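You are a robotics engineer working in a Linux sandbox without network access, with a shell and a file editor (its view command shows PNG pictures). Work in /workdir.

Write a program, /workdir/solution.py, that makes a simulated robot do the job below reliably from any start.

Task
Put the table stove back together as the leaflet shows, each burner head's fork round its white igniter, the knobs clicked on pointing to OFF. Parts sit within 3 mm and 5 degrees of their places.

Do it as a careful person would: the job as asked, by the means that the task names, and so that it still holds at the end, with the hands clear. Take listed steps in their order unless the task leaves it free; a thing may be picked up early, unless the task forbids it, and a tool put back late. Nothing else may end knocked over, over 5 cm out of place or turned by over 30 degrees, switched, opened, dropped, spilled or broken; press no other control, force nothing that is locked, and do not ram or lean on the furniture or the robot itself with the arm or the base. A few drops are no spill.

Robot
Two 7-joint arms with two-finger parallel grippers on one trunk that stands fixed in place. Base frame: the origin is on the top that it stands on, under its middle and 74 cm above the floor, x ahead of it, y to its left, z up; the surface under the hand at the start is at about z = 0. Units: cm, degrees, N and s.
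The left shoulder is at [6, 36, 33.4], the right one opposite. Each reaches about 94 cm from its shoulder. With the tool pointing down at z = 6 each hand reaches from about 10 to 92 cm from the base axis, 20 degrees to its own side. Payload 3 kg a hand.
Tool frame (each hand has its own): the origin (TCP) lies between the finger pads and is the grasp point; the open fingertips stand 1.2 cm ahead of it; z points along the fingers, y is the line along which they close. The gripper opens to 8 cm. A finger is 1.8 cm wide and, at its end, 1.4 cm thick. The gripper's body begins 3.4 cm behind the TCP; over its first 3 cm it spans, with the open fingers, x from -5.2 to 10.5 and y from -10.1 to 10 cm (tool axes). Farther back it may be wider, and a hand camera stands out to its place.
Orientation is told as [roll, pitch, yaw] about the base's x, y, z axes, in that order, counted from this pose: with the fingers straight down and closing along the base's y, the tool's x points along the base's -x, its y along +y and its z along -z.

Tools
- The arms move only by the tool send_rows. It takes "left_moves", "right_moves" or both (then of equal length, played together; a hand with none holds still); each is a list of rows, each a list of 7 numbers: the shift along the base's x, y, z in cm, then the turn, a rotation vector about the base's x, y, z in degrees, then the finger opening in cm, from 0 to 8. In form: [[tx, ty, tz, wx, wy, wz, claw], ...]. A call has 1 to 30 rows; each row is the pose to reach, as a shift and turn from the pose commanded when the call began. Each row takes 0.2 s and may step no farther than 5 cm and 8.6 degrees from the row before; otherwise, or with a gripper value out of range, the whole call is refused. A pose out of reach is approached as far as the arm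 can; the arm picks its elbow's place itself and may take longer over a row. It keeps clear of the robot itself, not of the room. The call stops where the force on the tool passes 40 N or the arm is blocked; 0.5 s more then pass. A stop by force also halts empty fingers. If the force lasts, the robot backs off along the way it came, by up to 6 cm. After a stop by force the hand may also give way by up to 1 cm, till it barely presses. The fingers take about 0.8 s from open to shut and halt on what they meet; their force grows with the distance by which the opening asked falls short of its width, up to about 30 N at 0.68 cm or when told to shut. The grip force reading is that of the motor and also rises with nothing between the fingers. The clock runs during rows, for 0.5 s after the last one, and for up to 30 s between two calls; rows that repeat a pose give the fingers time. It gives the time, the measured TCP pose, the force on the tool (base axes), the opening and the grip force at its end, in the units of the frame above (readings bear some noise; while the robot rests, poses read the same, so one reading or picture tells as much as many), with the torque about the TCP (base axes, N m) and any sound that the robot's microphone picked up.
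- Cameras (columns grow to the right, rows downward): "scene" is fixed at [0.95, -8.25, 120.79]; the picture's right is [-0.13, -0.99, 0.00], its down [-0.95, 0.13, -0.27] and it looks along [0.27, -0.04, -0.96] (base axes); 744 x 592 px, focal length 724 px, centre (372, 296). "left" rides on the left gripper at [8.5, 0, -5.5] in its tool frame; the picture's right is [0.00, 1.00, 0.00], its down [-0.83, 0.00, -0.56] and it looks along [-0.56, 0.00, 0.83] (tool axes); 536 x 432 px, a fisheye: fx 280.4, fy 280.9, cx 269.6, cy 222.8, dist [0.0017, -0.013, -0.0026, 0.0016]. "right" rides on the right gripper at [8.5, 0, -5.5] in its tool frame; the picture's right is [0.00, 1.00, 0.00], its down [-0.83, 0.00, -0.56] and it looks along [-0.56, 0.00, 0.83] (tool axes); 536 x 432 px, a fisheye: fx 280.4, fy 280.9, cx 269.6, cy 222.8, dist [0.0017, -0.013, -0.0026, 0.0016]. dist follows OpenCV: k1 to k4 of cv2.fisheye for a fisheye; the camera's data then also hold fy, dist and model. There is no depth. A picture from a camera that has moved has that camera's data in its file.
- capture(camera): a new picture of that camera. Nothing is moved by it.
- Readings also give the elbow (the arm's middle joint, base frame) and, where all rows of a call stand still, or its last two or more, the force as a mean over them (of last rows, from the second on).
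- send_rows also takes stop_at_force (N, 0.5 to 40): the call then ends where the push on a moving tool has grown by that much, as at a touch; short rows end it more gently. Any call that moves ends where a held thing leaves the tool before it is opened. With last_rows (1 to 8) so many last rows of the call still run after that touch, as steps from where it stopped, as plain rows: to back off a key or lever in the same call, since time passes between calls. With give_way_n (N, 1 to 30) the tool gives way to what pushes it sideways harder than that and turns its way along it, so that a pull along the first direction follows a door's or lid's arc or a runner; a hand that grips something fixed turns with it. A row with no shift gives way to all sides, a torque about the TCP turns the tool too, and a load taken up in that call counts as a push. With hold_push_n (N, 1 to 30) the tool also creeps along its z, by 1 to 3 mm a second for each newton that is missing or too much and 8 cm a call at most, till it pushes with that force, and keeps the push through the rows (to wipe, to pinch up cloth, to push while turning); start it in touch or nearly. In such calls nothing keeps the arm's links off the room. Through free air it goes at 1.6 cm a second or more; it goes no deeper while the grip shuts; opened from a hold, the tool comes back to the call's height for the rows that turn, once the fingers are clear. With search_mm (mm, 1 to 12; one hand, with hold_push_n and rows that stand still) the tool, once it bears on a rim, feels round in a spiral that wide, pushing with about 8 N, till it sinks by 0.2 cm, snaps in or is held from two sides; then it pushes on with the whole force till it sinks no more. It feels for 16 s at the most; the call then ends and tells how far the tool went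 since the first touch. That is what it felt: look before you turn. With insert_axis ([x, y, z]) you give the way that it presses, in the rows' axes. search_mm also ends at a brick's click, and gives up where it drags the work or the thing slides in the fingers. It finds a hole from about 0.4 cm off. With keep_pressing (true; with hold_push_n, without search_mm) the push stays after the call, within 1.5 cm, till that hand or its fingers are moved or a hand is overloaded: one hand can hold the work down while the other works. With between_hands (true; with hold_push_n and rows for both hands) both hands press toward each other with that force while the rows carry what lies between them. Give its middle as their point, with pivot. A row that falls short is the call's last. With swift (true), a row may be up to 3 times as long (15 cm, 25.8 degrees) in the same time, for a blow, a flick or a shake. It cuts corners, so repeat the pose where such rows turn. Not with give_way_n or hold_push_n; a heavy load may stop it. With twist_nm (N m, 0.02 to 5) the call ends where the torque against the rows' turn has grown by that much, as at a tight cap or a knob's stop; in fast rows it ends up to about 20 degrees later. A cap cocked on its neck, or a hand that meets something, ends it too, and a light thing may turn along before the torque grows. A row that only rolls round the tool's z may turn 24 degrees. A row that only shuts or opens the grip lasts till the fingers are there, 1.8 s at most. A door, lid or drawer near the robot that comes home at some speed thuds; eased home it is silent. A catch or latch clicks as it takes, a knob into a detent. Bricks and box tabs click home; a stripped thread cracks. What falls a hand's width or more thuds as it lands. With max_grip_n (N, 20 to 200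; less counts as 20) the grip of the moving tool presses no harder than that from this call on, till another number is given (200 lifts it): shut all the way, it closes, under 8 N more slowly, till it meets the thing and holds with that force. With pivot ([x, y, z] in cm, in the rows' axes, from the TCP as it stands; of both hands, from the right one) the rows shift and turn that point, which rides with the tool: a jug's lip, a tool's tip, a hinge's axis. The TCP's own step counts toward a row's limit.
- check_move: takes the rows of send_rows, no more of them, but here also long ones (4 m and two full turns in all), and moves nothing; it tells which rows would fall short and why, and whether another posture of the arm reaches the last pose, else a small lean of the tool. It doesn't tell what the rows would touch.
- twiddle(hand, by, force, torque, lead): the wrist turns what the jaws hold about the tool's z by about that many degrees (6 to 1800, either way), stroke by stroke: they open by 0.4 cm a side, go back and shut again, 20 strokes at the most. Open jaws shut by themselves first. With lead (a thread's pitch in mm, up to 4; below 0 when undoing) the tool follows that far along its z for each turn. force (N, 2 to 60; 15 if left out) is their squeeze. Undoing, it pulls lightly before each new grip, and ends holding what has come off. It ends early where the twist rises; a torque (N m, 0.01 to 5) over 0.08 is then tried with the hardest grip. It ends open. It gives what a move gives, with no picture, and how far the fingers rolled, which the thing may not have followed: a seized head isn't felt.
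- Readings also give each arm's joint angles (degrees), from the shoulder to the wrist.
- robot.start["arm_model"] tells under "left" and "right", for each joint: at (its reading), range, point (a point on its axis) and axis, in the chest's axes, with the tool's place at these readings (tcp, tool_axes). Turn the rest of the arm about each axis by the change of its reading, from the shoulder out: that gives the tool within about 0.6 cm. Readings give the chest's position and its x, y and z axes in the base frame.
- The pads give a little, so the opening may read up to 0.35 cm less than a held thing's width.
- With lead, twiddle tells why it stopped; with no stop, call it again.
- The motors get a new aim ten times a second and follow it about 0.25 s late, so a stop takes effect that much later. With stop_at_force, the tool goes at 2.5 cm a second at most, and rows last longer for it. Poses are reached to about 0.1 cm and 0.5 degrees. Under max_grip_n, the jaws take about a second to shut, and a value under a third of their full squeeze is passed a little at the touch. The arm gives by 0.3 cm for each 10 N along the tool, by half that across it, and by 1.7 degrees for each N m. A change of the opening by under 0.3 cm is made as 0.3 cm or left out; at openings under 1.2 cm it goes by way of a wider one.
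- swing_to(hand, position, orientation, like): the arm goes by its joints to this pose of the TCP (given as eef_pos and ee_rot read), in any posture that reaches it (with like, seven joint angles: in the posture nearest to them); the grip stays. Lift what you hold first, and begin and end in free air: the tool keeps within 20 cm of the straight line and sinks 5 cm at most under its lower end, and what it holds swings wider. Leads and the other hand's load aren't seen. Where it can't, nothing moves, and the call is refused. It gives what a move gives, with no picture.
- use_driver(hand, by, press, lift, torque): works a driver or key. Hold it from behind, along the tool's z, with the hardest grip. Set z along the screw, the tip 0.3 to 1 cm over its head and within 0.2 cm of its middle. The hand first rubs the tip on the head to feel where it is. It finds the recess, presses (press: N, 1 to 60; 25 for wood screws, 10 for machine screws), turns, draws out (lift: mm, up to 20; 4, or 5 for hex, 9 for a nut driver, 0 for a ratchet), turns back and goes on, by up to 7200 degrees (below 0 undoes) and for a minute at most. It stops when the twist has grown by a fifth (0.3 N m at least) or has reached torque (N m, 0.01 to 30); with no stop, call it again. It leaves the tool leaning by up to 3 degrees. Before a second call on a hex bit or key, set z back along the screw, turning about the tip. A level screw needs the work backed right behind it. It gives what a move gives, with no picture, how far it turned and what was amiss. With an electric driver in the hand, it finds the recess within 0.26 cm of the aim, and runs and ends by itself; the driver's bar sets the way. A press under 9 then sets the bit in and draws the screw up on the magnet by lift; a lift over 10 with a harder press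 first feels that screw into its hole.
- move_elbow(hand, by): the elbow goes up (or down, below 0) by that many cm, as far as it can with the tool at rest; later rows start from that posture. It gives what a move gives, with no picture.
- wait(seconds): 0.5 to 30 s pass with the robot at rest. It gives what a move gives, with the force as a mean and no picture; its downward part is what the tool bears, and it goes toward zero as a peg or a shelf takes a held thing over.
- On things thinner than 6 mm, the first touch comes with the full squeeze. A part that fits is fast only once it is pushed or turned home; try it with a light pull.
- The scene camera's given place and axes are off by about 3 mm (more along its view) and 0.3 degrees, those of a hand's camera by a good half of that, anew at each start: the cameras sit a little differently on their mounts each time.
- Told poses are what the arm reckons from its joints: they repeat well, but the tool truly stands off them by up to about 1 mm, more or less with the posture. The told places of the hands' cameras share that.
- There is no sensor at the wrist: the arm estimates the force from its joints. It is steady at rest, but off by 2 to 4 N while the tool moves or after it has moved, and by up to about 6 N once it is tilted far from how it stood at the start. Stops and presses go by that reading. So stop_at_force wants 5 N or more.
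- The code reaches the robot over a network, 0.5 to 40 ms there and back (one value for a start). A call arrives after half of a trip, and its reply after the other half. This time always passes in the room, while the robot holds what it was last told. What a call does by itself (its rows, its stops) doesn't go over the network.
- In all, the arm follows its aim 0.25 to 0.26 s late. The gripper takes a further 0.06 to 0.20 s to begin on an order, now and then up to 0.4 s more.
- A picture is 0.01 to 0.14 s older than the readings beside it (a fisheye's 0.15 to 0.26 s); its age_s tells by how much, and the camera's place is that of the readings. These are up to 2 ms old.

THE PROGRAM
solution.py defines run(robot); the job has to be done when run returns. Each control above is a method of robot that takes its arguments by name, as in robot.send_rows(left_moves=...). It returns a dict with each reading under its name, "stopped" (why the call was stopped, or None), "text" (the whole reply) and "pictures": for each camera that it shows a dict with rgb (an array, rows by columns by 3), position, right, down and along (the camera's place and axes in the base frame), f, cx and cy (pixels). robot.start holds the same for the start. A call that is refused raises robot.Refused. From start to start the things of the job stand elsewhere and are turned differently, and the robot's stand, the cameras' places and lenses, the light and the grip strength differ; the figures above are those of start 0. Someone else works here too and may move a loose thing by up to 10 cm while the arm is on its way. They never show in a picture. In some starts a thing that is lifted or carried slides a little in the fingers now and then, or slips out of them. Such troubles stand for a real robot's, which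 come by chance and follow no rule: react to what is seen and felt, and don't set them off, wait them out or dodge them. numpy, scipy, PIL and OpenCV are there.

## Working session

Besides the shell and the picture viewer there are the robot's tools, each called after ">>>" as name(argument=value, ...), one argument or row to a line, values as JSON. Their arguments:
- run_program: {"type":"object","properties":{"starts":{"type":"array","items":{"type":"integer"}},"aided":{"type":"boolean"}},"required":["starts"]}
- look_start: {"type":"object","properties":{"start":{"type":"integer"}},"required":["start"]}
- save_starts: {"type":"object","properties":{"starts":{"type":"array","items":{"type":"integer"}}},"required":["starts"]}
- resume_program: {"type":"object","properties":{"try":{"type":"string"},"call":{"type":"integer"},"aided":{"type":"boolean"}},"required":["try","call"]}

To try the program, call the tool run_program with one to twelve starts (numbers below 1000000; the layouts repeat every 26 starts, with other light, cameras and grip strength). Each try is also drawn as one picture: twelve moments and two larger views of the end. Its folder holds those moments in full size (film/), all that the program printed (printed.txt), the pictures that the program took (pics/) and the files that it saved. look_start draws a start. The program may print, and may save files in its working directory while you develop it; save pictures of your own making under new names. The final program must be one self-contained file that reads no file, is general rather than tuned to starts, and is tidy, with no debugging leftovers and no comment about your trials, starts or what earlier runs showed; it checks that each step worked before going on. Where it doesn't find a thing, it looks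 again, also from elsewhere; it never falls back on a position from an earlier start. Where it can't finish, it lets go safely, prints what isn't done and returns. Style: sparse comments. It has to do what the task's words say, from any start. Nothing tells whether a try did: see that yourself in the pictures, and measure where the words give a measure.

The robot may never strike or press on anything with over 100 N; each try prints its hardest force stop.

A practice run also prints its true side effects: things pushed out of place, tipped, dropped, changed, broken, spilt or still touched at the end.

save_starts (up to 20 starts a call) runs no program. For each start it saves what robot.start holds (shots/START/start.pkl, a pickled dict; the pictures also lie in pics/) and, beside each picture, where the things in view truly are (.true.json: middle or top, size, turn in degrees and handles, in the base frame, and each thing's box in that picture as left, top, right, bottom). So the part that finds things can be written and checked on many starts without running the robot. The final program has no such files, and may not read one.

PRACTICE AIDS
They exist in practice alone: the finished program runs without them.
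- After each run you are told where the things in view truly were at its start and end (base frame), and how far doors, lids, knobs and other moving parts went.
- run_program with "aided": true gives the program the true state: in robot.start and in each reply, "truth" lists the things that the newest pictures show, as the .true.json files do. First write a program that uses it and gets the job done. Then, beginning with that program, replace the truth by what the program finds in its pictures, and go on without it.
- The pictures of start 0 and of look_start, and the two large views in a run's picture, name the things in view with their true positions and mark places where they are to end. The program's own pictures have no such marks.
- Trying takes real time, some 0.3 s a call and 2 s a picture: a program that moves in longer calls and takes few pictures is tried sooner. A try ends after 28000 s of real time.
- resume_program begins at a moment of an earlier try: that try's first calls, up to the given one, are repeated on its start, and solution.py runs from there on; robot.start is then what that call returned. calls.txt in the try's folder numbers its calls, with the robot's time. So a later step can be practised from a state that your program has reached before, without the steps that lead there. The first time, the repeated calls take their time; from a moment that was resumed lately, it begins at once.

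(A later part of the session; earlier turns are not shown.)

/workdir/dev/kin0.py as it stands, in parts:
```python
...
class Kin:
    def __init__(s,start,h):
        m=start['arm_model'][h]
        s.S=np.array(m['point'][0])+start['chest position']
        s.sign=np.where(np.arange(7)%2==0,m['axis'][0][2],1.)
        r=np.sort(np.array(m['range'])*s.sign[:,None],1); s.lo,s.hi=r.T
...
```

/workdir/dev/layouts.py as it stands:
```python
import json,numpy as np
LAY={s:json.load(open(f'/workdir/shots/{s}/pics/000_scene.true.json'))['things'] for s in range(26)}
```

View /tmp/a.png

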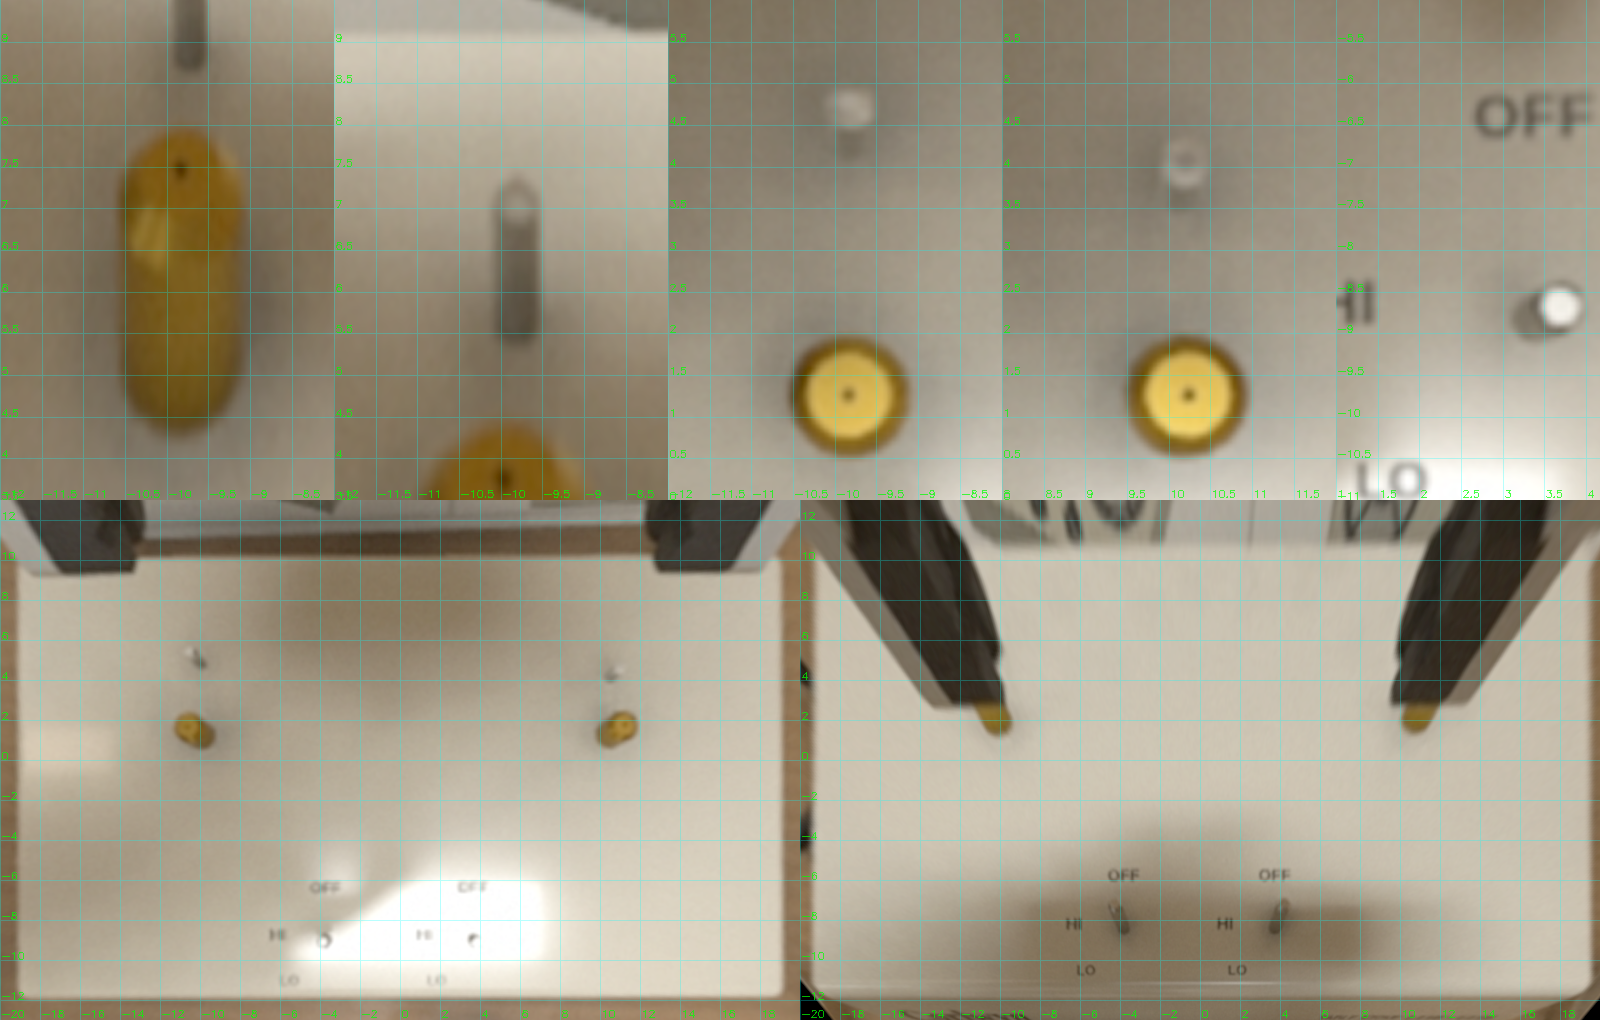

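```bash
cd /workdir; cat > dev/p1_base.py <<'EOF'
"""Put the table stove together in the leaflet's order. Units: cm, degrees, N."""
import cv2
import numpy as np
from scipy.optimize import least_squares
from scipy.spatial.transform import Rotation

DOWN = np.diag([-1.0, 1.0, -1.0, 1.0])
UP = np.array([0.0, 0.0, 1.0])
TIP = 1.2


class Trouble(Exception):
    """A step did not work out."""


# ---------------------------------------------------------------- geometry

def about(axis, angle):
    c, s = np.cos(np.radians(angle)), np.sin(np.radians(angle))
    i, j = (axis + 1) % 3, (axis + 2) % 3
    m = np.zeros(np.shape(c) + (3, 3))
    m[..., axis, axis], m[..., i, i], m[..., j, j], m[..., j, i], m[..., i, j] = 1, c, c, s, -s
    return m


def frame(place=(0, 0, 0), turn=None):
    t = np.eye(4)
    t[:3, 3] = place
    if turn is not None:
        t[:3, :3] = turn
    return t


def flat(x, y, z=0.0, yaw=0.0):
    return frame((x, y, z), about(2, yaw))


def hand_pose(x, y, z, yaw=0.0, lean=0.0):
    return frame((x, y, z), about(2, yaw) @ about(1, -lean)) @ DOWN


def raised(t, height):
    return flat(0, 0, height) @ t


def apply(t, points):
    return np.asarray(points, float) @ t[:3, :3].T + t[:3, 3]


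def inverse(t):
    return frame(-t[:3, 3] @ t[:3, :3], t[:3, :3].T)


def nudge(v):
    return frame(v[:3], Rotation.from_rotvec(v[3:6], degrees=True).as_matrix())


def turn_vector(m):
    return Rotation.from_matrix(m[:3, :3]).as_rotvec(degrees=True)


def yaw_of(t):
    return np.degrees(np.arctan2(t[1, 0], t[0, 0]))


def tilt_of(t):
    return np.degrees(np.arccos(min(1.0, t[2, 2])))


def wrap(angle, period=360):
    return (angle + period / 2) % period - period / 2


def norm(v):
    return np.linalg.norm(v, axis=-1)


def unit(v):
    return v / (norm(v)[..., None] + 1e-12)


def dot(a, b):
    return (a * b).sum(-1)


def apart(a, b):
    return norm(a[:2, 3] - b[:2, 3])


def circle(radius, z, count):
    a = np.arange(count) * 2 * np.pi / count
    return np.stack([radius * np.cos(a), radius * np.sin(a), np.full(count, float(z))], 1)


EOF
cat > dev/p3_arm.py <<'EOF'
# ---------------------------------------------------------------- arms and room

UPPER, FORE, CRANK, WRIST, HAND = 31.6, 38.4, 8.25, 8.8, 20.7
PARKED = np.array([0, -35, 0, 125, 0, 90, 0.0])
JOINT_WEIGHT = np.array([1.0, 1.3, 0.8, 1.0, 0.5, 0.6, 0.25])

# Balls (x, y, z, radius) that cover each link of the right arm; the left arm is its mirror image.
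FOOT = [(0, 0, -31, 7.3), (0, 0, -26, 6.3), (0, 0, -21, 5.8), (-8, 3, -30, 6.5), (-8, -3, -30, 6.5)]
LINKS = [
    [(0, 0, -16, 5.8), (0, -1, -11, 5.8), (0, -4, -5, 5.8), (0, -7.4, 0, 5.6), (0, -2, 0, 5.6)],
    [(0, 7.4, 0, 5.6), (0, 2, 0, 5.6), (0, 4, 6, 5.8), (0, 1, 12, 5.8), (0, 0, 18, 5.7)],
    [(-8.3, 0, -9, 5.7), (-5, 2, -5, 5.8), (0, 5.6, 0, 5.6), (0, 1, 0, 5.6)],
    [(0, -5.6, 0, 5.6), (-4, -2, 5, 5.8), (-8.3, 0, 10, 5.7)],
    [(0, 0, -23, 5.7), (0, 4, -18, 5), (0, 7.5, -13, 3.5), (0, 8.5, -7, 3.9), (0, 8.3, 0, 4.9), (0, 4, 0, 4.9)],
    [(0, -1, 0, 4.9), (-4.5, 0, 0, 4.8), (-8.8, 0, -4, 4.6), (-8.8, 0, 1, 4.6)],
    [(0, 0, -15, 4.6), (0, 0, -12, 4.4), (0, 7.3, -13, 2.8), (0, -7.3, -13, 2.8),
     (-3.9, 0, -5.2, 1.6), (-3.9, 0, -7.4, 1.6), (9, 0, -6.4, 2), (5.5, 0, -8, 1.3)]
    + [(0, y, z, r) for y in np.linspace(-8.2, 8.2, 7) for z, r in ((-5.7, 2.5), (-9.2, 2.9))],
]
MAST = np.array([(0, 0, 2.5, 5.4), (4.6, 0, 9.9, 2.9), (0, 0, 9.5, 3.6), (-5, 0, 10, 3.5), (-9, 0, 10, 3.5),
                 (-14, 0, 90, 12)] + [(3.6 - 0.27 * z, 0, z, 2.8) for z in range(14, 84, 5)])


def finger_balls(gap):
    return np.array([(x, side * (gap / 2 + y), z, r) for side in (1, -1)
                     for x, y, z, r in ((0.35, 0.7, 0.45, 0.8), (-0.35, 0.7, 0.45, 0.8), (0, 1.1, -0.9, 1.15),
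                                        (0, 2, -2.4, 1.4))])


def ball_gaps(a, b):
    """Distances between the surfaces of balls a (..., n, 4) and b (..., m, 4)."""
    p, q = a[..., :3], b[..., :3]
    square = dot(p, p)[..., :, None] + dot(q, q)[..., None, :] - 2 * p @ np.swapaxes(q, -1, -2)
    return np.sqrt(np.maximum(square, 0)) - a[..., :, None, 3] - b[..., None, :, 3]


def outside(*excess):
    """Signed distance from a body, given by how far a point lies beyond each pair of its faces."""
    e = np.stack(np.broadcast_arrays(*excess), -1)
    return norm(np.maximum(e, 0)) + np.minimum(e.max(-1), 0)


class Arm:
    """Kinematics. Postures q are in the right arm's sense of turning; q * sign are the readings."""

    def __init__(self, start, name):
        model = start["arm_model"][name]
        self.name = name
        self.shoulder = np.add(model["point"][0], start["chest position"])
        self.side = np.sign(self.shoulder[1])
        self.sign = np.where(np.arange(7) % 2, 1.0, np.sign(model["axis"][0][2]))
        limits = np.sort(np.array(model["range"]) * self.sign[:, None], 1)
        self.low, self.high = limits[:, 0] + 2, limits[:, 1] - 2
        self.links = [np.array(link, float) * (1, -self.side, 1, 1) for link in LINKS]
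        self.foot = np.array(FOOT, float) + np.append(self.shoulder, 0)

    def chain(self, q):
        turns = [about(2, q[..., 0])]
        for i in range(1, 7):
            turns.append(turns[-1] @ about(2 - i % 2, q[..., i]))
        elbow = self.shoulder + turns[2] @ (CRANK, 0, UPPER)
        wrist = elbow + turns[3] @ (-CRANK, 0, FORE)
        tool = wrist + turns[5] @ (-WRIST, 0, HAND)
        return [self.shoulder + 0 * elbow] * 2 + [elbow, elbow, wrist, wrist, tool], turns

    def tool(self, q):
        places, turns = self.chain(q)
        return frame(places[6], turns[6])

    def balls(self, q, extra):
        places, turns = self.chain(q)
        out = []
        for place, turn, link in zip(places, turns, self.links[:6] + [np.vstack([self.links[6], extra])]):
            p = place[..., None, :] + link[:, :3] @ np.swapaxes(turn, -1, -2)
            out.append(np.concatenate([p, np.broadcast_to(link[:, 3:], p.shape[:-1] + (1,))], -1))
        return np.concatenate(out, -2)

    def postures(self, pose, step=2.0):
        """All postures that reach a pose, the last joint being stepped through its range."""
        def angle(a, b, axis):
            return np.arctan2(dot(np.cross(a, b), axis), dot(a, b))

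        last = np.arange(self.low[6] + 0.01, self.high[6], step)
        sixth = pose[:3, :3] @ about(2, -last)
        z, axis6 = pose[:3, 2], sixth[:, :, 1]
        d = pose[:3, 3] - HAND * z + WRIST * sixth[:, :, 0] - self.shoulder
        l1, l2 = np.hypot(UPPER, CRANK), np.hypot(FORE, CRANK)
        found = []
        with np.errstate(invalid="ignore", divide="ignore"):
            bend = (np.arccos((dot(d, d) - l1 ** 2 - l2 ** 2) / (2 * l1 * l2))
                    + np.arctan2(CRANK, UPPER) + np.arctan2(CRANK, FORE))[:, None]
            rise = np.arctan2(CRANK + FORE * np.sin(bend) - CRANK * np.cos(bend),
                              UPPER + FORE * np.cos(bend) + CRANK * np.sin(bend))
            d = unit(d)
            across = axis6 - dot(axis6, d)[:, None] * d
            c = (dot(axis6, d) / norm(across))[:, None] / np.tan(bend - rise)
            for way in (1, -1):
                n = c * unit(across) + way * np.sqrt(1 - c * c) * np.cross(d, unit(across))
                upper = np.cos(rise) * d + np.sin(rise) * n
                fore = np.cos(bend - rise) * d - np.sin(bend - rise) * n
                axis4 = np.cross(n, d)
                for lean in (1, -1):
                    first = np.arctan2(lean * upper[:, 1], lean * upper[:, 0])
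                    axis2 = np.stack([-np.sin(first), np.cos(first), 0 * first], 1)
                    found.append(np.degrees(np.stack(
                        [first, lean * np.arccos(upper[:, 2]), angle(axis2, axis4, upper), bend[:, 0],
                         angle(axis4, axis6, fore), angle(fore, z, axis6), np.radians(last)], 1)))
            q = np.concatenate(found)
            return q[((q > self.low) & (q < self.high)).all(1)]

    def awkwardness(self, q):
        slack = np.minimum(q - self.low, self.high - q)
        return (((np.maximum(0, 1 - slack / (12, 12, 12, 5, 12, 12, 15))) ** 2).sum(-1) * 2
                + (q[..., 2] / 60) ** 2 + np.abs(q[..., 4]) / 90 + (np.maximum(0, 50 - q[..., 3]) / 12) ** 2)


class Space:
    """What one arm, with its fingers and its load, has to keep clear of."""
    SELF, WALL, THING = 2.0, 0.8, 0.3

    def __init__(self, arm, others, sides, stove, posts, extra):
        self.arm, self.sides, self.stove, self.extra = arm, sides, stove, extra
        self.others = np.vstack([MAST, others])
        self.posts = np.array(list(posts) + [(0, 0, 1, 0)], float)
        self.ends = np.cumsum([len(link) for link in arm.links])

    def clearances(self, q):
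        """Room to spare from the own shoulder, the rest of the robot, the walls, the stove and the parts."""
        balls = self.arm.balls(q, self.extra)
        moving, hand = balls[..., self.ends[0]:, :], balls[..., self.ends[3] + 2:, :]
        body = balls[..., self.ends[3] + 2:self.ends[6], :]
        own = np.minimum(ball_gaps(hand, balls[..., :self.ends[1], :]).min((-1, -2)),
                         ball_gaps(hand, self.arm.foot).min((-1, -2)))
        robot = ball_gaps(moving, self.others).min((-1, -2))
        y, r = moving[..., 1], moving[..., 3]
        walls = (np.minimum(y - self.sides[0], self.sides[1] - y) - r).min(-1)
        x, y, z, r = np.moveaxis(hand, -1, 0)
        posts = outside(np.hypot(x[..., None] - self.posts[:, 0], y[..., None] - self.posts[:, 1]) - self.posts[:, 2],
                        z[..., None] - self.posts[:, 3])
        things = np.minimum((posts.min(-1) - r).min(-1), (body[..., 2] - body[..., 3]).min(-1))
        if self.stove is None:
            stove = (z - r - 18).min(-1)
        else:
            x, y, z = np.moveaxis(apply(inverse(self.stove), hand[..., :3]), -1, 0)
            box = outside(abs(x) - STOVE_X, abs(y) - STOVE_Y, z - TOP)
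            leaflet = np.minimum(outside((STOVE_X + 1 + 0.6 * z - x) / 1.17, abs(y) - 26, z - 27.5), 34 - x)
            stove = (np.minimum(box, leaflet) - r).min(-1)
        return np.stack([own - self.SELF, robot - self.SELF, walls - self.WALL, stove - self.THING,
                         things - self.THING], -1)

    def cost(self, q):
        room = self.clearances(q)
        tight = (np.maximum(0, 1 - room / (2.5, 2.5, 2.5, 1.2, 1.2)) ** 2).sum(-1)
        return np.where(room.min(-1) > 0, self.arm.awkwardness(q) + 2 * tight, np.inf)

    def reach(self, poses, near=None):
        """The best run of like postures through neighbouring poses, and its cost."""
        runs, total = None, None
        for pose in poses:
            q = self.arm.postures(pose)
            if len(q) and runs is None:
                total = self.arm.awkwardness(q)
                if near is not None:
                    total = total + norm((q - near) * JOINT_WEIGHT) / 60
                keep = np.argsort(total)[:60:2] if len(q) > 30 else np.arange(len(q))
                runs, total = q[keep, None], total[keep] - self.arm.awkwardness(q[keep])
            elif len(q):
                jump = norm((runs[:, -1, None] - q) * JOINT_WEIGHT)
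                runs = np.concatenate([runs, q[jump.argmin(1), None]], 1)
                total = total + np.where(jump.min(1) < 25, (jump.min(1) / 25) ** 2, np.inf)
            else:
                return None, np.inf
            total = total + self.cost(runs[:, -1]) / len(poses)
            runs, total = runs[np.isfinite(total)], total[np.isfinite(total)]
            if not len(runs):
                return None, np.inf
        return runs[total.argmin()], total.min()

    def passable(self, a, b, least, lean):
        q = np.linspace(a, b, int(np.abs(b - a).max() / 1.5) + 2)
        places, turns = self.arm.chain(q)
        height = places[6][:, 2]
        return ((self.clearances(q) > least).all() and -turns[6][:, 2, 2].max() > np.cos(np.radians(lean))
                and height.min() > min(height[0], height[-1]) - 3 and height.max() < max(height[0], height[-1]) + 4)

    def relax(self, path, cruise):
        """Pull a path taut, clear of everything, with the tool upright and near the cruising height."""
        def faults(q):
            places, turns = self.arm.chain(q)
            return np.concatenate([np.maximum(0, 2.5 - self.clearances(q)) * 12, turns[6][..., :2, 2] * 45,
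                                   (places[6][..., 2:] - cruise[:, None]) * 0.8], -1)

        def energy(p):
            return (faults(p[1:-1]) ** 2).sum() + ((np.diff(p, axis=0) * JOINT_WEIGHT) ** 2).sum()

        n = len(path) - 2
        spring = np.kron(2 * np.eye(n) - np.eye(n, k=1) - np.eye(n, k=-1), np.diag(JOINT_WEIGHT ** 2))
        damping, best = 0.3, energy(path)
        for _ in range(30):
            f = faults(path[1:-1] + np.vstack([np.zeros(7), 0.2 * np.eye(7)])[:, None])
            slope = np.moveaxis(f[1:] - f[0], 0, 1) / 0.2
            pull = (slope @ f[0][..., None])[..., 0] - np.diff(path, 2, axis=0) * JOINT_WEIGHT ** 2
            stiff = spring.copy()
            for i in range(n):
                stiff[7 * i:7 * i + 7, 7 * i:7 * i + 7] += slope[i] @ slope[i].T
            trial = path.copy()
            trial[1:-1] -= np.linalg.solve(stiff + damping * np.eye(7 * n), pull.ravel()).reshape(n, 7)
            trial[1:-1] = np.clip(trial[1:-1], self.arm.low, self.arm.high)
            now = energy(trial)
            if 0 <= best - now < 0.002 * best:
                break
            path, best, damping = (trial, now, damping / 2) if now < best else (path, best, damping * 5 + 0.1)
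        return path

    def route(self, a, b, lean):
        """Postures to swing through from a to b, or None."""
        ends = self.clearances(np.array([a, b])).min(0)
        tools = [self.arm.tool(a), self.arm.tool(b)]
        lean += max(tilt_of(t @ DOWN) for t in tools)
        roomy, least = np.minimum(ends - 0.3, 1.2), np.minimum(ends - 0.3, 0)
        if self.passable(a, b, roomy, lean):
            return [b]
        chance = np.random.default_rng(0)
        n = int(np.clip(np.abs((b - a) * JOINT_WEIGHT).max() / 5, 8, 22))
        for attempt in range(10):
            via = (a + b) / 2 + chance.normal(size=7) * min(attempt, 4) * (8, 8, 8, 8, 15, 10, 20)
            via = np.clip(via, self.arm.low, self.arm.high)
            path = np.vstack([np.linspace(a, via, n // 2 + 1), np.linspace(via, b, n // 2 + 1)[1:]])
            cruise = np.linspace(tools[0][2, 3], tools[1][2, 3], len(path))[1:-1] + min(attempt, 4) * 1.5
            path = self.relax(path, cruise)
            allowed = lean + 3 * attempt
            if all(self.passable(p, q, least, allowed) for p, q in zip(path, path[1:])):
                stops, i = [], 0
                while i < len(path) - 1:
                    i = next((j for j in range(len(path) - 1, i + 1, -1) if self.passable(
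                        path[i], path[j], np.minimum(self.clearances(path[i:j + 1]).min(0) - 0.3, 1.2).clip(least),
                        allowed)), i + 1)
                    stops.append(path[i])
                return stops
        return None


EOF
cat > /tmp/t.py <<'EOF'
import sys,pickle,time; sys.path.insert(0,'dev')
exec(open('dev/p1_base.py').read()); exec(open('dev/p3_arm.py').read())
from layouts import LAY
np.set_printoptions(precision=1,suppress=True,linewidth=200)
STOVE_X,STOVE_Y,TOP=11,19,6
st=pickle.load(open('shots/1/start.pkl','rb'))
A={h:Arm(st,h) for h in('left','right')}
print(A['left'].tool(PARKED))
sp=Space(A['right'],A['left'].balls(PARKED,finger_balls(8)),(-99,99),flat(41,-8),[],finger_balls(8))
print(sp.clearances(np.array([-51.4,4.5,56.1,173.9,134.8,-4.8,72.7])))
for s,T in LAY.items():
    stove=flat(*T[0]['centre'][:2],0,T[0]['yaw']+90)@flat(-.75,0)
    off=min((2,-8,-18),key=lambda o:abs(o-T[-1]['centre'][1])) if T[-1]['centre'][0]>63 else 6
    for t in T[1:-1]:
        if 'pan' in t['name']: continue
        posts=[(*u['centre'][:2],max(u['size'][:2])/2,u['size'][2]) for u in T[1:-1] if u is not t]
        r=t['size'][0]/2; res={}
        t0=time.time()
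        for lean in (0,12,-12,24,-24,32,-32):
            for h,a in A.items():
                o=A['left' if h=='right' else 'right']
                sp=Space(a,np.vstack([o.foot,o.balls(PARKED,finger_balls(8))]),(off-60.5,off+70),stove,posts,finger_balls(min(8,2*r+1.4)))
                for yaw in range(0,360,15):
                    g=hand_pose(*t['centre'][:2],1.4+abs(lean)*.006,yaw,lean)
                    q,c=sp.reach([g,raised(g,3.5),raised(g,7)])
                    if q is not None: res[(h,yaw,lean)]=(c,q)
            if len(res)>5: break
        n0=sum(k[2]==0 for k in res)
        if n0<10:
            k=min(res,key=lambda k:res[k][0]) if res else None
            print(s,t['name'],t['centre'][:2],'n0',n0,'n',len(res),k,res and (round(res[k][0],1),res[k][1][0]),round(time.time()-t0,1))
EOF
time python3 /tmp/t.py
```

```text
[[-1.   0.  -0.  41.8]
 [ 0.   1.   0.  36. ]
 [ 0.   0.  -1.  51.6]
 [ 0.   0.   0.   1. ]]
[ 0.8 25.1 47.2  7.7  8.9]
0 small burner head [57.1, -61.2] n0 3 n 8 ('right', 285, 12) (np.float64(0.3), array([ -7.6,  37.1, -16.3, 125.2,  -0.1,  11.9,  55. ])) 0.5
0 small flame crown [22.6, -20.2] n0 5 n 16 ('left', 15, 0) (np.float64(0.1), array([-73. ,  37.9,  -0.5, 116.8,   0.7,  25.3, -89. ])) 1.1
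0 small burner cap [49.0, -29.8] n0 0 n 0 None {} 2.1
1 large flame crown [24.4, -2.2] n0 4 n 10 ('left', 15, 12) (np.float64(0.8), array([-92.3,  26.1,  24.4, 149. ,  13.9,   6.2, -99. ])) 0.5
1 small burner head [36.5, -51.2] n0 3 n 8 ('right', 255, 0) (np.float64(1.2), array([-27.6,  18.7,  -0.4, 162.6,  -6. ,  -1.4,  83. ])) 0.3
1 coffee pot ring [12.4, -7.0] n0 8 n 8 ('left', 105, 0) (np.float64(2.0), array([-46.3,  29. , -26.1, 142.9,  49.6,  16.3, 137. ])) 0.3
2 small burner head [43.6, -21.6] n0 0 n 6 ('left', 105, 12) (np.float64(0.4), array([-55.1,  56.3,  -3.4,  77.5,   7.7,  57.9, 193. ])) 0.5
2 coffee pot ring [24.4, -7.4] n0 4 n 10 ('left', 15, 12) (np.float64(0.5), array([-90.2,  29. ,  20.1, 140.3,  11.7,  12. , -99. ])) 0.5
2 gas knob [29.7, -22.6] n0 7 n 7 ('left', 285, 0) (np.float64(0.2), array([-68. ,  43.1,  -0. , 106. ,   0. ,  30.9,   7. ])) 0.3
3 large flame crown [16.9, -26.1] n0 0 n 10 ('left', 225, 12) (np.float64(0.5), array([-58.4,  44.4, -19.8, 111.1,   8.5,  20.9,  55. ])) 0.5
3 small burner head [16.6, -43.4] n0 0 n 5 ('right', 120, 24) (np.float64(3.8), array([ -29.9,   33.2,  -26. ,  157.6, -135.3,  -22.9,  -41. ])) 1.7
3 small burner cap [37.6, -58.5] n0 9 n 9 ('right', 270, 0) (np.float64(0.4), array([-35.7,  21.3,   0.1, 154.8,  -0.6,   3.9,  55. ])) 0.3
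3 coffee pot ring [24.1, -12.9] n0 4 n 14 ('left', 15, 12) (np.float64(0.4), array([-89.2,  32.9,  16.9, 130.4,   9.5,  18. , -99. ])) 0.7
3 gas knob [25.0, -26.4] n0 1 n 8 ('left', 345, 12) (np.float64(0.3), array([-80.3,  44.7,   6.7, 105.3,  13.8,  25. , -73. ])) 0.7
3 gas knob [41.9, -33.6] n0 4 n 7 ('left', 105, 0) (np.float64(0.2), array([-63.7,  71.7,   1.9,  50.4,  -2.1,  57.9, 193. ])) 0.6
4 small burner cap [50.8, -49.0] n0 9 n 9 ('right', 255, 0) (np.float64(0.4), array([-16.4,  26.9,   0.1, 140.9,  -0.3,  12.3,  89. ])) 0.2
4 gas knob [26.1, -15.5] n0 4 n 16 ('left', 30, 0) (np.float64(0.3), array([-68.3,  34.5,  -0.3, 123.9,   0.4,  21.6, -99. ])) 0.6
5 large burner head [16.8, 49.9] n0 0 n 10 ('left', 285, 12) (np.float64(2.7), array([ 76.2,  23.9,   3.1, 160.8, 133.4,  -8.9,  21. ])) 0.4
5 small burner head [21.3, -48.0] n0 0 n 7 ('right', 225, 24) (np.float64(2.6), array([ 10.2,  31.4,  -6.9, 158.1, 126.7, -15. ,  13. ])) 0.6
5 small flame crown [22.8, -5.3] n0 8 n 8 ('left', 330, 0) (np.float64(0.3), array([-68.6,  25.3,   0.5, 144.7,  -1.2,  10.1, -37. ])) 0.3
5 small burner cap [47.1, -50.1] n0 5 n 12 ('right', 255, 0) (np.float64(0.3), array([-19.7,  24.4,   0.5, 146.7,  -1.3,   8.9,  87. ])) 0.4
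5 gas knob [25.5, -11.6] n0 8 n 8 ('left', 345, 0) (np.float64(0.3), array([-67.5,  30.9,  -0.2, 131.7,   0.4,  17.4, -53. ])) 0.3
6 large burner head [31.6, 50.7] n0 9 n 9 ('left', 210, 0) (np.float64(2.6), array([ 13.9,  27.1,  28.5, 148.4, 119.9, -14.5,  69. ])) 0.3
6 coffee pot ring [12.5, 2.7] n0 0 n 12 ('right', 225, 24) (np.float64(1.1), array([  61.6,   25. ,   14. ,  140.9,   10.2,   36. , -159. ])) 1.0
6 gas knob [25.0, -1.8] n0 0 n 6 ('left', 15, 12) (np.float64(0.8), array([ -88.7,   25.6,   23.1,  148.9,   20.4,    6.2, -103. ])) 0.5
7 small burner head [30.7, -46.6] n0 0 n 14 ('right', 240, 12) (np.float64(2.1), array([ -3.5,  27.2,   3. , 149.4, 127.8, -15. ,  -9. ])) 0.6
7 coffee pot ring [10.4, 1.3] n0 0 n 0 None {} 1.7
8 large flame crown [25.3, -6.0] n0 6 n 6 ('left', 15, 0) (np.float64(0.3), array([-64.7,  26.5,  -0.4, 141.7,   0.9,  11.8, -81. ])) 0.3
8 small burner head [37.4, -38.4] n0 6 n 6 ('right', 315, 0) (np.float64(1.2), array([ -4.4,  17.6,  -0.1, 166.8,  -0.5,  -4.4,  41. ])) 0.2
8 small burner cap [48.7, -51.6] n0 7 n 7 ('right', 285, 0) (np.float64(0.6), array([-20.1,  25.9,   0. , 143.1,  -0.1,  11. ,  55. ])) 0.2
8 gas knob [11.1, -18.3] n0 0 n 22 ('left', 225, 12) (np.float64(0.4), array([-75. ,  33.8,  -9.9, 129.1, -21.5,  10.8,  73. ])) 0.8
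9 large flame crown [18.3, -6.8] n0 4 n 7 ('left', 15, 0) (np.float64(0.6), array([ -64. ,   25.6,   -6.8,  144.3,   16.1,   10.7, -101. ])) 0.5
9 small flame crown [19.9, 9.0] n0 0 n 6 ('right', 0, 12) (np.float64(0.9), array([ 82.6,  27.6, -10.7, 139.7, -34.5,  11.6, 107. ])) 0.5
9 coffee pot ring [19.0, 26.8] n0 4 n 8 ('right', 105, 12) (np.float64(0.3), array([ 66.4,  43.3,  10.9, 111.4,  -4.6,  15.5, -27. ])) 0.5
9 gas knob [7.6, 17.5] n0 0 n 18 ('right', 150, 12) (np.float64(0.8), array([ 82.7,  32.7,   6.3, 129.2,  30. ,  14.5, -91. ])) 0.6
9 gas knob [17.2, 19.2] n0 6 n 6 ('right', 15, 0) (np.float64(0.3), array([ 79.1,  35.5,  -0.5, 121.7,   0.7,  22.7,  63. ])) 0.3
10 large flame crown [23.8, -12.4] n0 7 n 7 ('left', 345, 0) (np.float64(0.2), array([-69.6,  31. ,  -0.1, 131.5,   0.3,  17.5, -55. ])) 0.3
10 small burner cap [24.1, -44.3] n0 0 n 13 ('right', 90, 12) (np.float64(2.4), array([ -52.5,   24.4,    0.1,  159.1, -129.7,   -9.4,  -13. ])) 0.6
10 gas knob [30.5, -52.2] n0 8 n 8 ('right', 225, 0) (np.float64(2.6), array([-49.8,  26.9,  29.1, 149.2, 117.9, -14.4,  -7. ])) 0.2
11 small burner head [30.1, -45.4] n0 0 n 13 ('right', 240, 12) (np.float64(2.1), array([  1. ,  26.9,   0.8, 150.4, 130.4, -13.9,  -9. ])) 0.5
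11 gas knob [12.4, 0.0] n0 0 n 14 ('right', 210, 24) (np.float64(1.9), array([  64.3,   21.8,   10.7,  147.3,   25.2,   31.1, -159. ])) 1.0
11 gas knob [12.7, -9.2] n0 9 n 9 ('left', 120, 0) (np.float64(1.4), array([-42.3,  32.3, -30.7, 138.6,  51.8,  20.3, 121. ])) 0.3
12 small burner cap [20.3, -56.3] n0 1 n 12 ('right', 240, 12) (np.float64(2.4), array([ -2.3,  27.1, -25.6, 155.4, 141.5,  -1. , -47. ])) 0.5
12 gas knob [41.4, 16.5] n0 0 n 6 ('right', 75, -12) (np.float64(0.1), array([ 60.3,  47.3,  -4. ,  95.2,  -0.9,  49.1, -17. ])) 1.3
12 gas knob [16.1, -24.4] n0 0 n 14 ('left', 255, 12) (np.float64(0.2), array([-71.6,  39.9,  -8.2, 118.1,  -1.4,  11.6,  29. ])) 0.8
13 small burner head [20.4, -46.3] n0 0 n 10 ('right', 195, 12) (np.float64(2.8), array([-14.7,  23.8,   6.3, 161.3, 129.6,  -9.5,  27. ])) 0.6
14 small burner head [51.2, -35.4] n0 2 n 7 ('right', 60, 0) (np.float64(0.3), array([  0.6,  25.7,   0.1, 143.5,  -0.3,  10.7, -59. ])) 0.7
14 small burner cap [31.8, -50.9] n0 7 n 7 ('right', 210, 0) (np.float64(2.6), array([-49.8,  27.9,  32.7, 149.3, 113.9, -16.1,  15. ])) 0.3
14 gas knob [26.0, -12.0] n0 0 n 9 ('left', 180, -12) (np.float64(0.4), array([-92.5,  33.7,  21.2, 133. ,   0.1,  12. , 105. ])) 0.8
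15 small burner head [20.2, -51.2] n0 0 n 4 ('right', 240, 24) (np.float64(3.2), array([ 33.9,  37.3, -30.9, 160.3, 137.2,  -1.6, -11. ])) 1.0
15 small flame crown [7.7, 20.6] n0 0 n 12 ('right', 135, 12) (np.float64(0.9), array([ 76.8,  35.8,  11. , 125.8,  13.7,  11.5, -63. ])) 0.5
16 small burner head [52.9, -51.2] n0 3 n 8 ('right', 255, 12) (np.float64(0.5), array([  4.6,  30.8, -19.2, 135.7,  -8.5,  15.7, 101. ])) 0.3
16 coffee pot ring [14.4, -1.0] n0 2 n 16 ('left', 135, 12) (np.float64(1.0), array([-51.7,  22.4, -20.3, 150.3,   6.9,  19.5, 147. ])) 0.6
16 gas knob [24.8, 1.1] n0 4 n 8 ('right', 30, 0) (np.float64(0.5), array([ 63.2,  23.1,  -0. , 150. ,   0.2,   6.9,  33. ])) 0.5
16 gas knob [24.5, -5.7] n0 4 n 12 ('left', 30, 0) (np.float64(0.4), array([-65.3,  26.1,  -0.5, 142.8,   1.2,  11.2, -97. ])) 0.5
17 large burner head [25.4, 48.2] n0 0 n 21 ('left', 135, 12) (np.float64(2.2), array([   3.8,   25.3,    1.6,  156. , -126.8,  -10.7,   -3. ])) 0.6
17 small burner cap [53.5, -49.7] n0 5 n 10 ('right', 285, 0) (np.float64(0.2), array([-16.2,  29.2,   0.1, 135.6,  -0.1,  15.2,  59. ])) 0.3
17 coffee pot ring [12.3, 7.4] n0 5 n 19 ('right', 210, 12) (np.float64(1.1), array([ 102.9,   27.3,  -18.8,  138.6,   41.1,   28.7, -163. ])) 0.6
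17 gas knob [12.0, -4.5] n0 0 n 17 ('left', 120, 24) (np.float64(0.8), array([-71.1,  26.5,  -7.6, 136.2,  -6.3,  40.5, 167. ])) 1.1
18 large flame crown [13.3, -19.3] n0 0 n 20 ('left', 225, 12) (np.float64(0.3), array([-62.2,  36.2, -17.6, 127.2,   0. ,  11.6,  59. ])) 0.8
18 large burner cap [18.9, 46.7] n0 0 n 8 ('left', 270, 12) (np.float64(2.9), array([ 64.4,  23.4,   3.6, 162.5, 131.2,  -7.9,  27. ])) 0.4
18 small burner head [42.0, -50.3] n0 5 n 10 ('right', 285, 0) (np.float64(0.4), array([-21.5,  21.3,  -0.1, 154.9,   0.4,   3.8,  53. ])) 0.3
18 small flame crown [25.8, 16.9] n0 8 n 8 ('right', 330, 0) (np.float64(0.3), array([ 70. ,  35.7,  -0.4, 121.4,   0.7,  22.9,  99. ])) 0.3
18 gas knob [9.1, 0.7] n0 0 n 0 None {} 1.6
19 small burner head [12.9, -48.9] n0 0 n 7 ('right', 165, 12) (np.float64(4.1), array([-32.4,  23.2,  -0. , 164.3, 137.8,  -5.3,  25. ])) 0.3
20 large flame crown [14.4, -7.3] n0 2 n 14 ('left', 15, -12) (np.float64(0.8), array([-72.1,  25.2,  -8.1, 143.2, -38.3,  13.8, -57. ])) 0.7
20 small burner head [24.6, -40.1] n0 0 n 14 ('left', 195, 12) (np.float64(1.0), array([-59.3,  76.2, -29.9,  49.1,  19.8,  60. ,  87. ])) 0.5
20 small flame crown [17.0, 24.0] n0 0 n 0 None {} 1.5
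20 coffee pot ring [17.1, 3.1] n0 0 n 6 ('right', 165, -12) (np.float64(0.9), array([ 91.3,  23.3, -17.2, 149.5, -32.9,   9.8, -57. ])) 0.9
20 gas knob [17.1, 15.6] n0 3 n 12 ('right', 15, 0) (np.float64(0.4), array([ 77.7,  32.1,   0.1, 129.1,  -0.2,  18.8,  63. ])) 0.8
20 gas knob [6.3, 10.8] n0 7 n 7 ('right', 285, 0) (np.float64(3.4), array([  23.1,   52.7,   57.1,  133.5,  -78. ,   43.1, -145. ])) 0.3
21 large flame crown [24.9, -26.3] n0 5 n 11 ('left', 330, 12) (np.float64(0.2), array([-85.9,  44.8,  12.1, 107.7,   1.2,  20. , -49. ])) 0.7
21 large burner cap [34.4, 11.3] n0 4 n 6 ('right', 45, 0) (np.float64(0.4), array([ 58. ,  34.4,   0.9, 124.2,  -1.4,  21.4,  15. ])) 0.6
21 small burner head [45.1, -69.6] n0 5 n 12 ('right', 270, 0) (np.float64(0.2), array([-40.4,  31. ,  -0.3, 131.5,   0.4,  17.5,  49. ])) 0.4
21 gas knob [32.6, -40.5] n0 1 n 7 ('right', 45, 12) (np.float64(2.3), array([ -57.5,   27. ,   25.3,  152.2, -146.9,   -1.2,   67. ])) 0.4
21 gas knob [17.5, -41.2] n0 0 n 8 ('left', 195, 24) (np.float64(3.8), array([-47.4,  91.8, -69. ,  51. ,  53.4,  65.3,  77. ])) 0.9
22 large burner head [6.0, 16.6] n0 0 n 14 ('right', 180, 12) (np.float64(1.5), array([  68.4,   33.8,   18.4,  128.9,    5.3,   20. , -101. ])) 0.8
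22 large flame crown [13.6, -3.8] n0 2 n 14 ('left', 120, 12) (np.float64(1.3), array([-42.6,  27.3, -29.6, 144. ,  25.4,  26.1, 145. ])) 0.7
22 small burner cap [29.2, -40.5] n0 0 n 24 ('left', 225, 12) (np.float64(0.2), array([-65.5,  72.8, -11. ,  51. ,  -0.6,  51.7,  67. ])) 0.6
22 gas knob [20.2, -30.8] n0 6 n 6 ('left', 180, 0) (np.float64(2.0), array([-39.8,  64.9, -47.2,  88.6,  56.6,  52.8,  73. ])) 0.3
23 small burner head [32.5, -47.7] n0 0 n 9 ('right', 255, 12) (np.float64(2.0), array([  4.1,  27.8,  -6. , 147.1, 132.3, -12. , -29. ])) 0.5
24 small burner head [40.9, -71.8] n0 3 n 8 ('right', 285, 12) (np.float64(0.6), array([-30.3,  30.8, -13.1, 140.1,  -1.1,  -0.3,  35. ])) 0.3
24 small flame crown [20.2, -20.1] n0 9 n 9 ('left', 345, 0) (np.float64(0.1), array([-75.6,  37.1,  -0.2, 118.4,   0.3,  24.5, -61. ])) 0.3
24 gas knob [32.3, 6.1] n0 6 n 6 ('right', 240, 0) (np.float64(0.3), array([  59. ,   29.3,   -0.7,  135.2,    1.4,   15.4, -183. ])) 0.3
24 gas knob [23.0, -35.5] n0 0 n 1 ('left', 150, -12) (np.float64(3.2), array([-43.1,  70.4, -48.6,  79.2,  72. ,  54.4,  97. ])) 1.3
25 small flame crown [24.5, -6.8] n0 0 n 6 ('left', 15, 12) (np.float64(0.5), array([-90.2,  28.6,  20.4, 141.2,  12.1,  11.3, -99. ])) 0.8
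25 coffee pot ring [6.4, -17.3] n0 0 n 13 ('left', 195, 12) (np.float64(1.1), array([-81.5,  32.7,  -7.7, 128.5, -25.2,  18. , 101. ])) 1.0
25 gas knob [25.7, 4.2] n0 0 n 6 ('right', 345, 12) (np.float64(1.0), array([ 86.9,  27.1, -20.6, 144.6, -17.8,   8.8, 101. ])) 0.6
real	1m56.254s
user	1m38.683s
sys	0m17.554s
```

```bash
cd /workdir; cat dev/p1_base.py dev/p3_arm.py > solution.py; cat >> solution.py <<'EOF'
import re,pickle
STOVE_X,STOVE_Y,TOP=11,19,6
def run(robot):
    A={h:Arm(robot.start,h) for h in('left','right')}
    st={'r':robot.start}
    def pose(h): return frame(st['r'][h+'_eef_pos'],Rotation.from_euler('xyz',st['r'][h+'_ee_rot'],degrees=True).as_matrix())@DOWN
    def now(h): return np.array(st['r'][h+'_joint angles'])*A[h].sign
    def swing(h,q):
        T=A[h].tool(q); e=Rotation.from_matrix((T@DOWN)[:3,:3]).as_euler('xyz',degrees=True)
        st['r']=robot.swing_to(hand=h,position=T[:3,3].tolist(),orientation=e.tolist(),like=(q*A[h].sign).tolist())
    def to(h,T):
        Q=A[h].postures(T); swing(h,Q[A[h].awkwardness(Q).argmin()])
    def row(h,T):
        P=pose(h); return (T[:3,3]-P[:3,3]).tolist()+turn_vector(T@inverse(P)).tolist()+[7.]
    out=[]
    def probe(h,a,b,tag):
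        r=robot.check_move(**{h+'_moves':[row(h,a),row(h,b)]})
        out.append((h,a,b,tag,r['text'])); print(tag,r['text'][:150])
    swing('left',PARKED)
    for yaw in (180,150,120,90,0):
        to('right',hand_pose(26,5,14,yaw))
        for lean in ((0,15,30) if yaw else (0,-15,-30)):
            for z in ((1.6,6) if yaw in(180,0) else (1.6,)):
                probe('right',hand_pose(26,1,z,yaw,lean),hand_pose(3,1,z,yaw,lean),f'mast yaw{yaw} lean{lean} z{z}')
        if yaw in (90,0):
          for lean in (0,20):
            probe('right',hand_pose(30,1,30,yaw,lean),hand_pose(-5,1,30,yaw,lean),f'post yaw{yaw} lean{lean}')
    for ang in (90,110,135):
        d=np.array([np.cos(np.radians(ang)),np.sin(np.radians(ang))]); 
        for rel in (0,-45,-90):
            to('right',hand_pose(26,5,14,ang+rel))
            for lean in ((0,20) if rel==0 else (0,)):
                probe('right',hand_pose(*((6,36)-22*d),1.6,ang+rel,lean),hand_pose(*((6,36)-5*d),1.6,ang+rel,lean),f'base ang{ang} rel{rel} lean{lean}')
    pickle.dump(out,open('out.pkl','wb'))
EOF
```

```text
(no output)
```

>>> run_program(
  starts=[3],
)

```text
start 3: the program ran to its end; ended at 33 s after 52 calls; force stops 0; side effects: none; picture: runs/007_start3/film.png
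truly, at the start (base frame, cm): table stove middle [41.8, -8.0, 4.0], turned -90.0 degrees; large drip pan middle [12.6, 10.8, 0.7], turned 171.0 degrees; large burner head middle [27.1, 32.3, 0.9], turned -178.0 degrees; large flame crown middle [16.9, -26.1, 0.6], turned 66.0 degrees; large burner cap middle [26.9, 17.9, 0.7], turned 110.0 degrees; large pan support middle [48.5, 22.0, 2.6], turned -92.0 degrees; small drip pan middle [30.7, -39.8, 0.7], turned 11.0 degrees; small burner head middle [16.6, -43.4, 0.9], turned 19.0 degrees; small flame crown middle [14.2, -9.9, 0.6], turned 18.0 degrees; small burner cap middle [37.6, -58.5, 0.7], turned -72.0 degrees; small pan support middle [57.7, -37.7, 2.6], turned 87.0 degrees; coffee pot ring middle [24.1, -12.9, 0.6], turned -87.0 degrees; gas knob middle [25.0, -26.4, 1.4], turned -161.0 degrees; gas knob middle [41.9, -33.6, 1.4], turned -11.0 degrees; leaflet middle [67.4, -8.0, 13.3], turned -90.0 degrees
truly, at the end (base frame, cm): table stove middle [41.8, -8.0, 4.0], turned -90.0 degrees; large drip pan middle [12.6, 10.8, 0.7], turned 171.0 degrees; large burner head middle [27.1, 32.3, 0.9], turned -178.0 degrees; large burner cap middle [26.9, 17.9, 0.7], turned 110.0 degrees; large pan support middle [48.5, 22.0, 2.6], turned -92.0 degrees; small drip pan middle [30.7, -39.8, 0.7], turned 11.0 degrees; small flame crown middle [14.2, -9.9, 0.6], turned 18.0 degrees; small burner cap middle [37.6, -58.5, 0.7], turned -72.0 degrees; small pan support middle [57.7, -37.7, 2.6], turned 87.0 degrees; coffee pot ring middle [24.1, -12.9, 0.6], turned -87.0 degrees; gas knob middle [25.0, -26.4, 1.4], turned -161.0 degrees; gas knob middle [41.9, -33.6, 1.4], turned -11.0 degrees; leaflet middle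 [67.4, -8.0, 13.3], turned -90.0 degrees
 by 3.7 cm and 0.0 degrees; no clear posture reaches the last pos
post yaw0 lean0 right hand would fall short: row 2 (row 2: the arm would meet the robot's body; short by 12.0 cm and 0.0 degrees; no clear posture reaches the last po
post yaw0 lean20 right hand would fall short: row 2 (row 2: the arm would meet the robot's body; short by 14.5 cm and 0.0 degrees; no clear posture reaches the last po
base ang90 rel0 lean0 right hand would fall short: row 2 (row 2: the arm would meet the other arm; short by 10.5 cm and 0.0 degrees; no clear posture reaches the last pose 
base ang90 rel0 lean20 right hand would fall short: row 1, 2 (row 1: the arm would meet the robot's body; short by 1.1 cm and 1.0 degrees; no clear posture reaches the last 
base ang90 rel-45 lean0 right hand would fall short: row 2 (row 2: the arm would meet the robot's body; short by 12.9 cm and 0.0 degrees; no clear posture reaches the last po
base ang90 rel-90 lean0 right hand would fall short: row 1, 2 (row 1: the arm would meet the robot's body; short by 0.9 cm and 0.0 degrees; no clear posture reaches the last 
base ang110 rel0 lean0 right hand would fall short: row 2 (row 2: the arm would meet the robot's body; short by 10.6 cm and 0.0 degrees; no clear posture reaches the last po
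base ang110 rel0 lean20 right hand would fall short: row 2 (row 2: the arm would meet the robot's body; short by 8.9 cm and 0.0 degrees; no clear posture reaches the last pos
base ang110 rel-45 lean0 right hand would fall short: row 2 (row 2: the arm would meet the robot's body; short by 11.7 cm and 0.0 degrees; no clear posture reaches the last po
base ang110 rel-90 lean0 right hand would fall short: row 2 (row 2: the arm would meet the robot's body; short by 15.9 cm and 0.0 degrees; no clear posture reaches the last po
base ang135 rel0 lean0 right hand would fall short: row 2 (row 2: the arm would meet the robot's body; short by 10.8 cm and 0.0 degrees; no clear posture reaches the last po
base ang135 rel0 lean20 right hand would fall short: row 2 (row 2: the arm would meet the robot's body; short by 8.9 cm and 0.0 degrees; no clear posture reaches the last pos
base ang135 rel-45 lean0 right hand would fall short: row 2 (row 2: the arm would meet the robot's body; short by 11.8 cm and 0.0 degrees; no clear posture reaches the last po
base ang135 rel-90 lean0 right hand would fall short: row 2 (row 2: the arm would meet the robot's body; short by 15.9 cm and 0.0 degrees; no clear posture reaches the last po
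```

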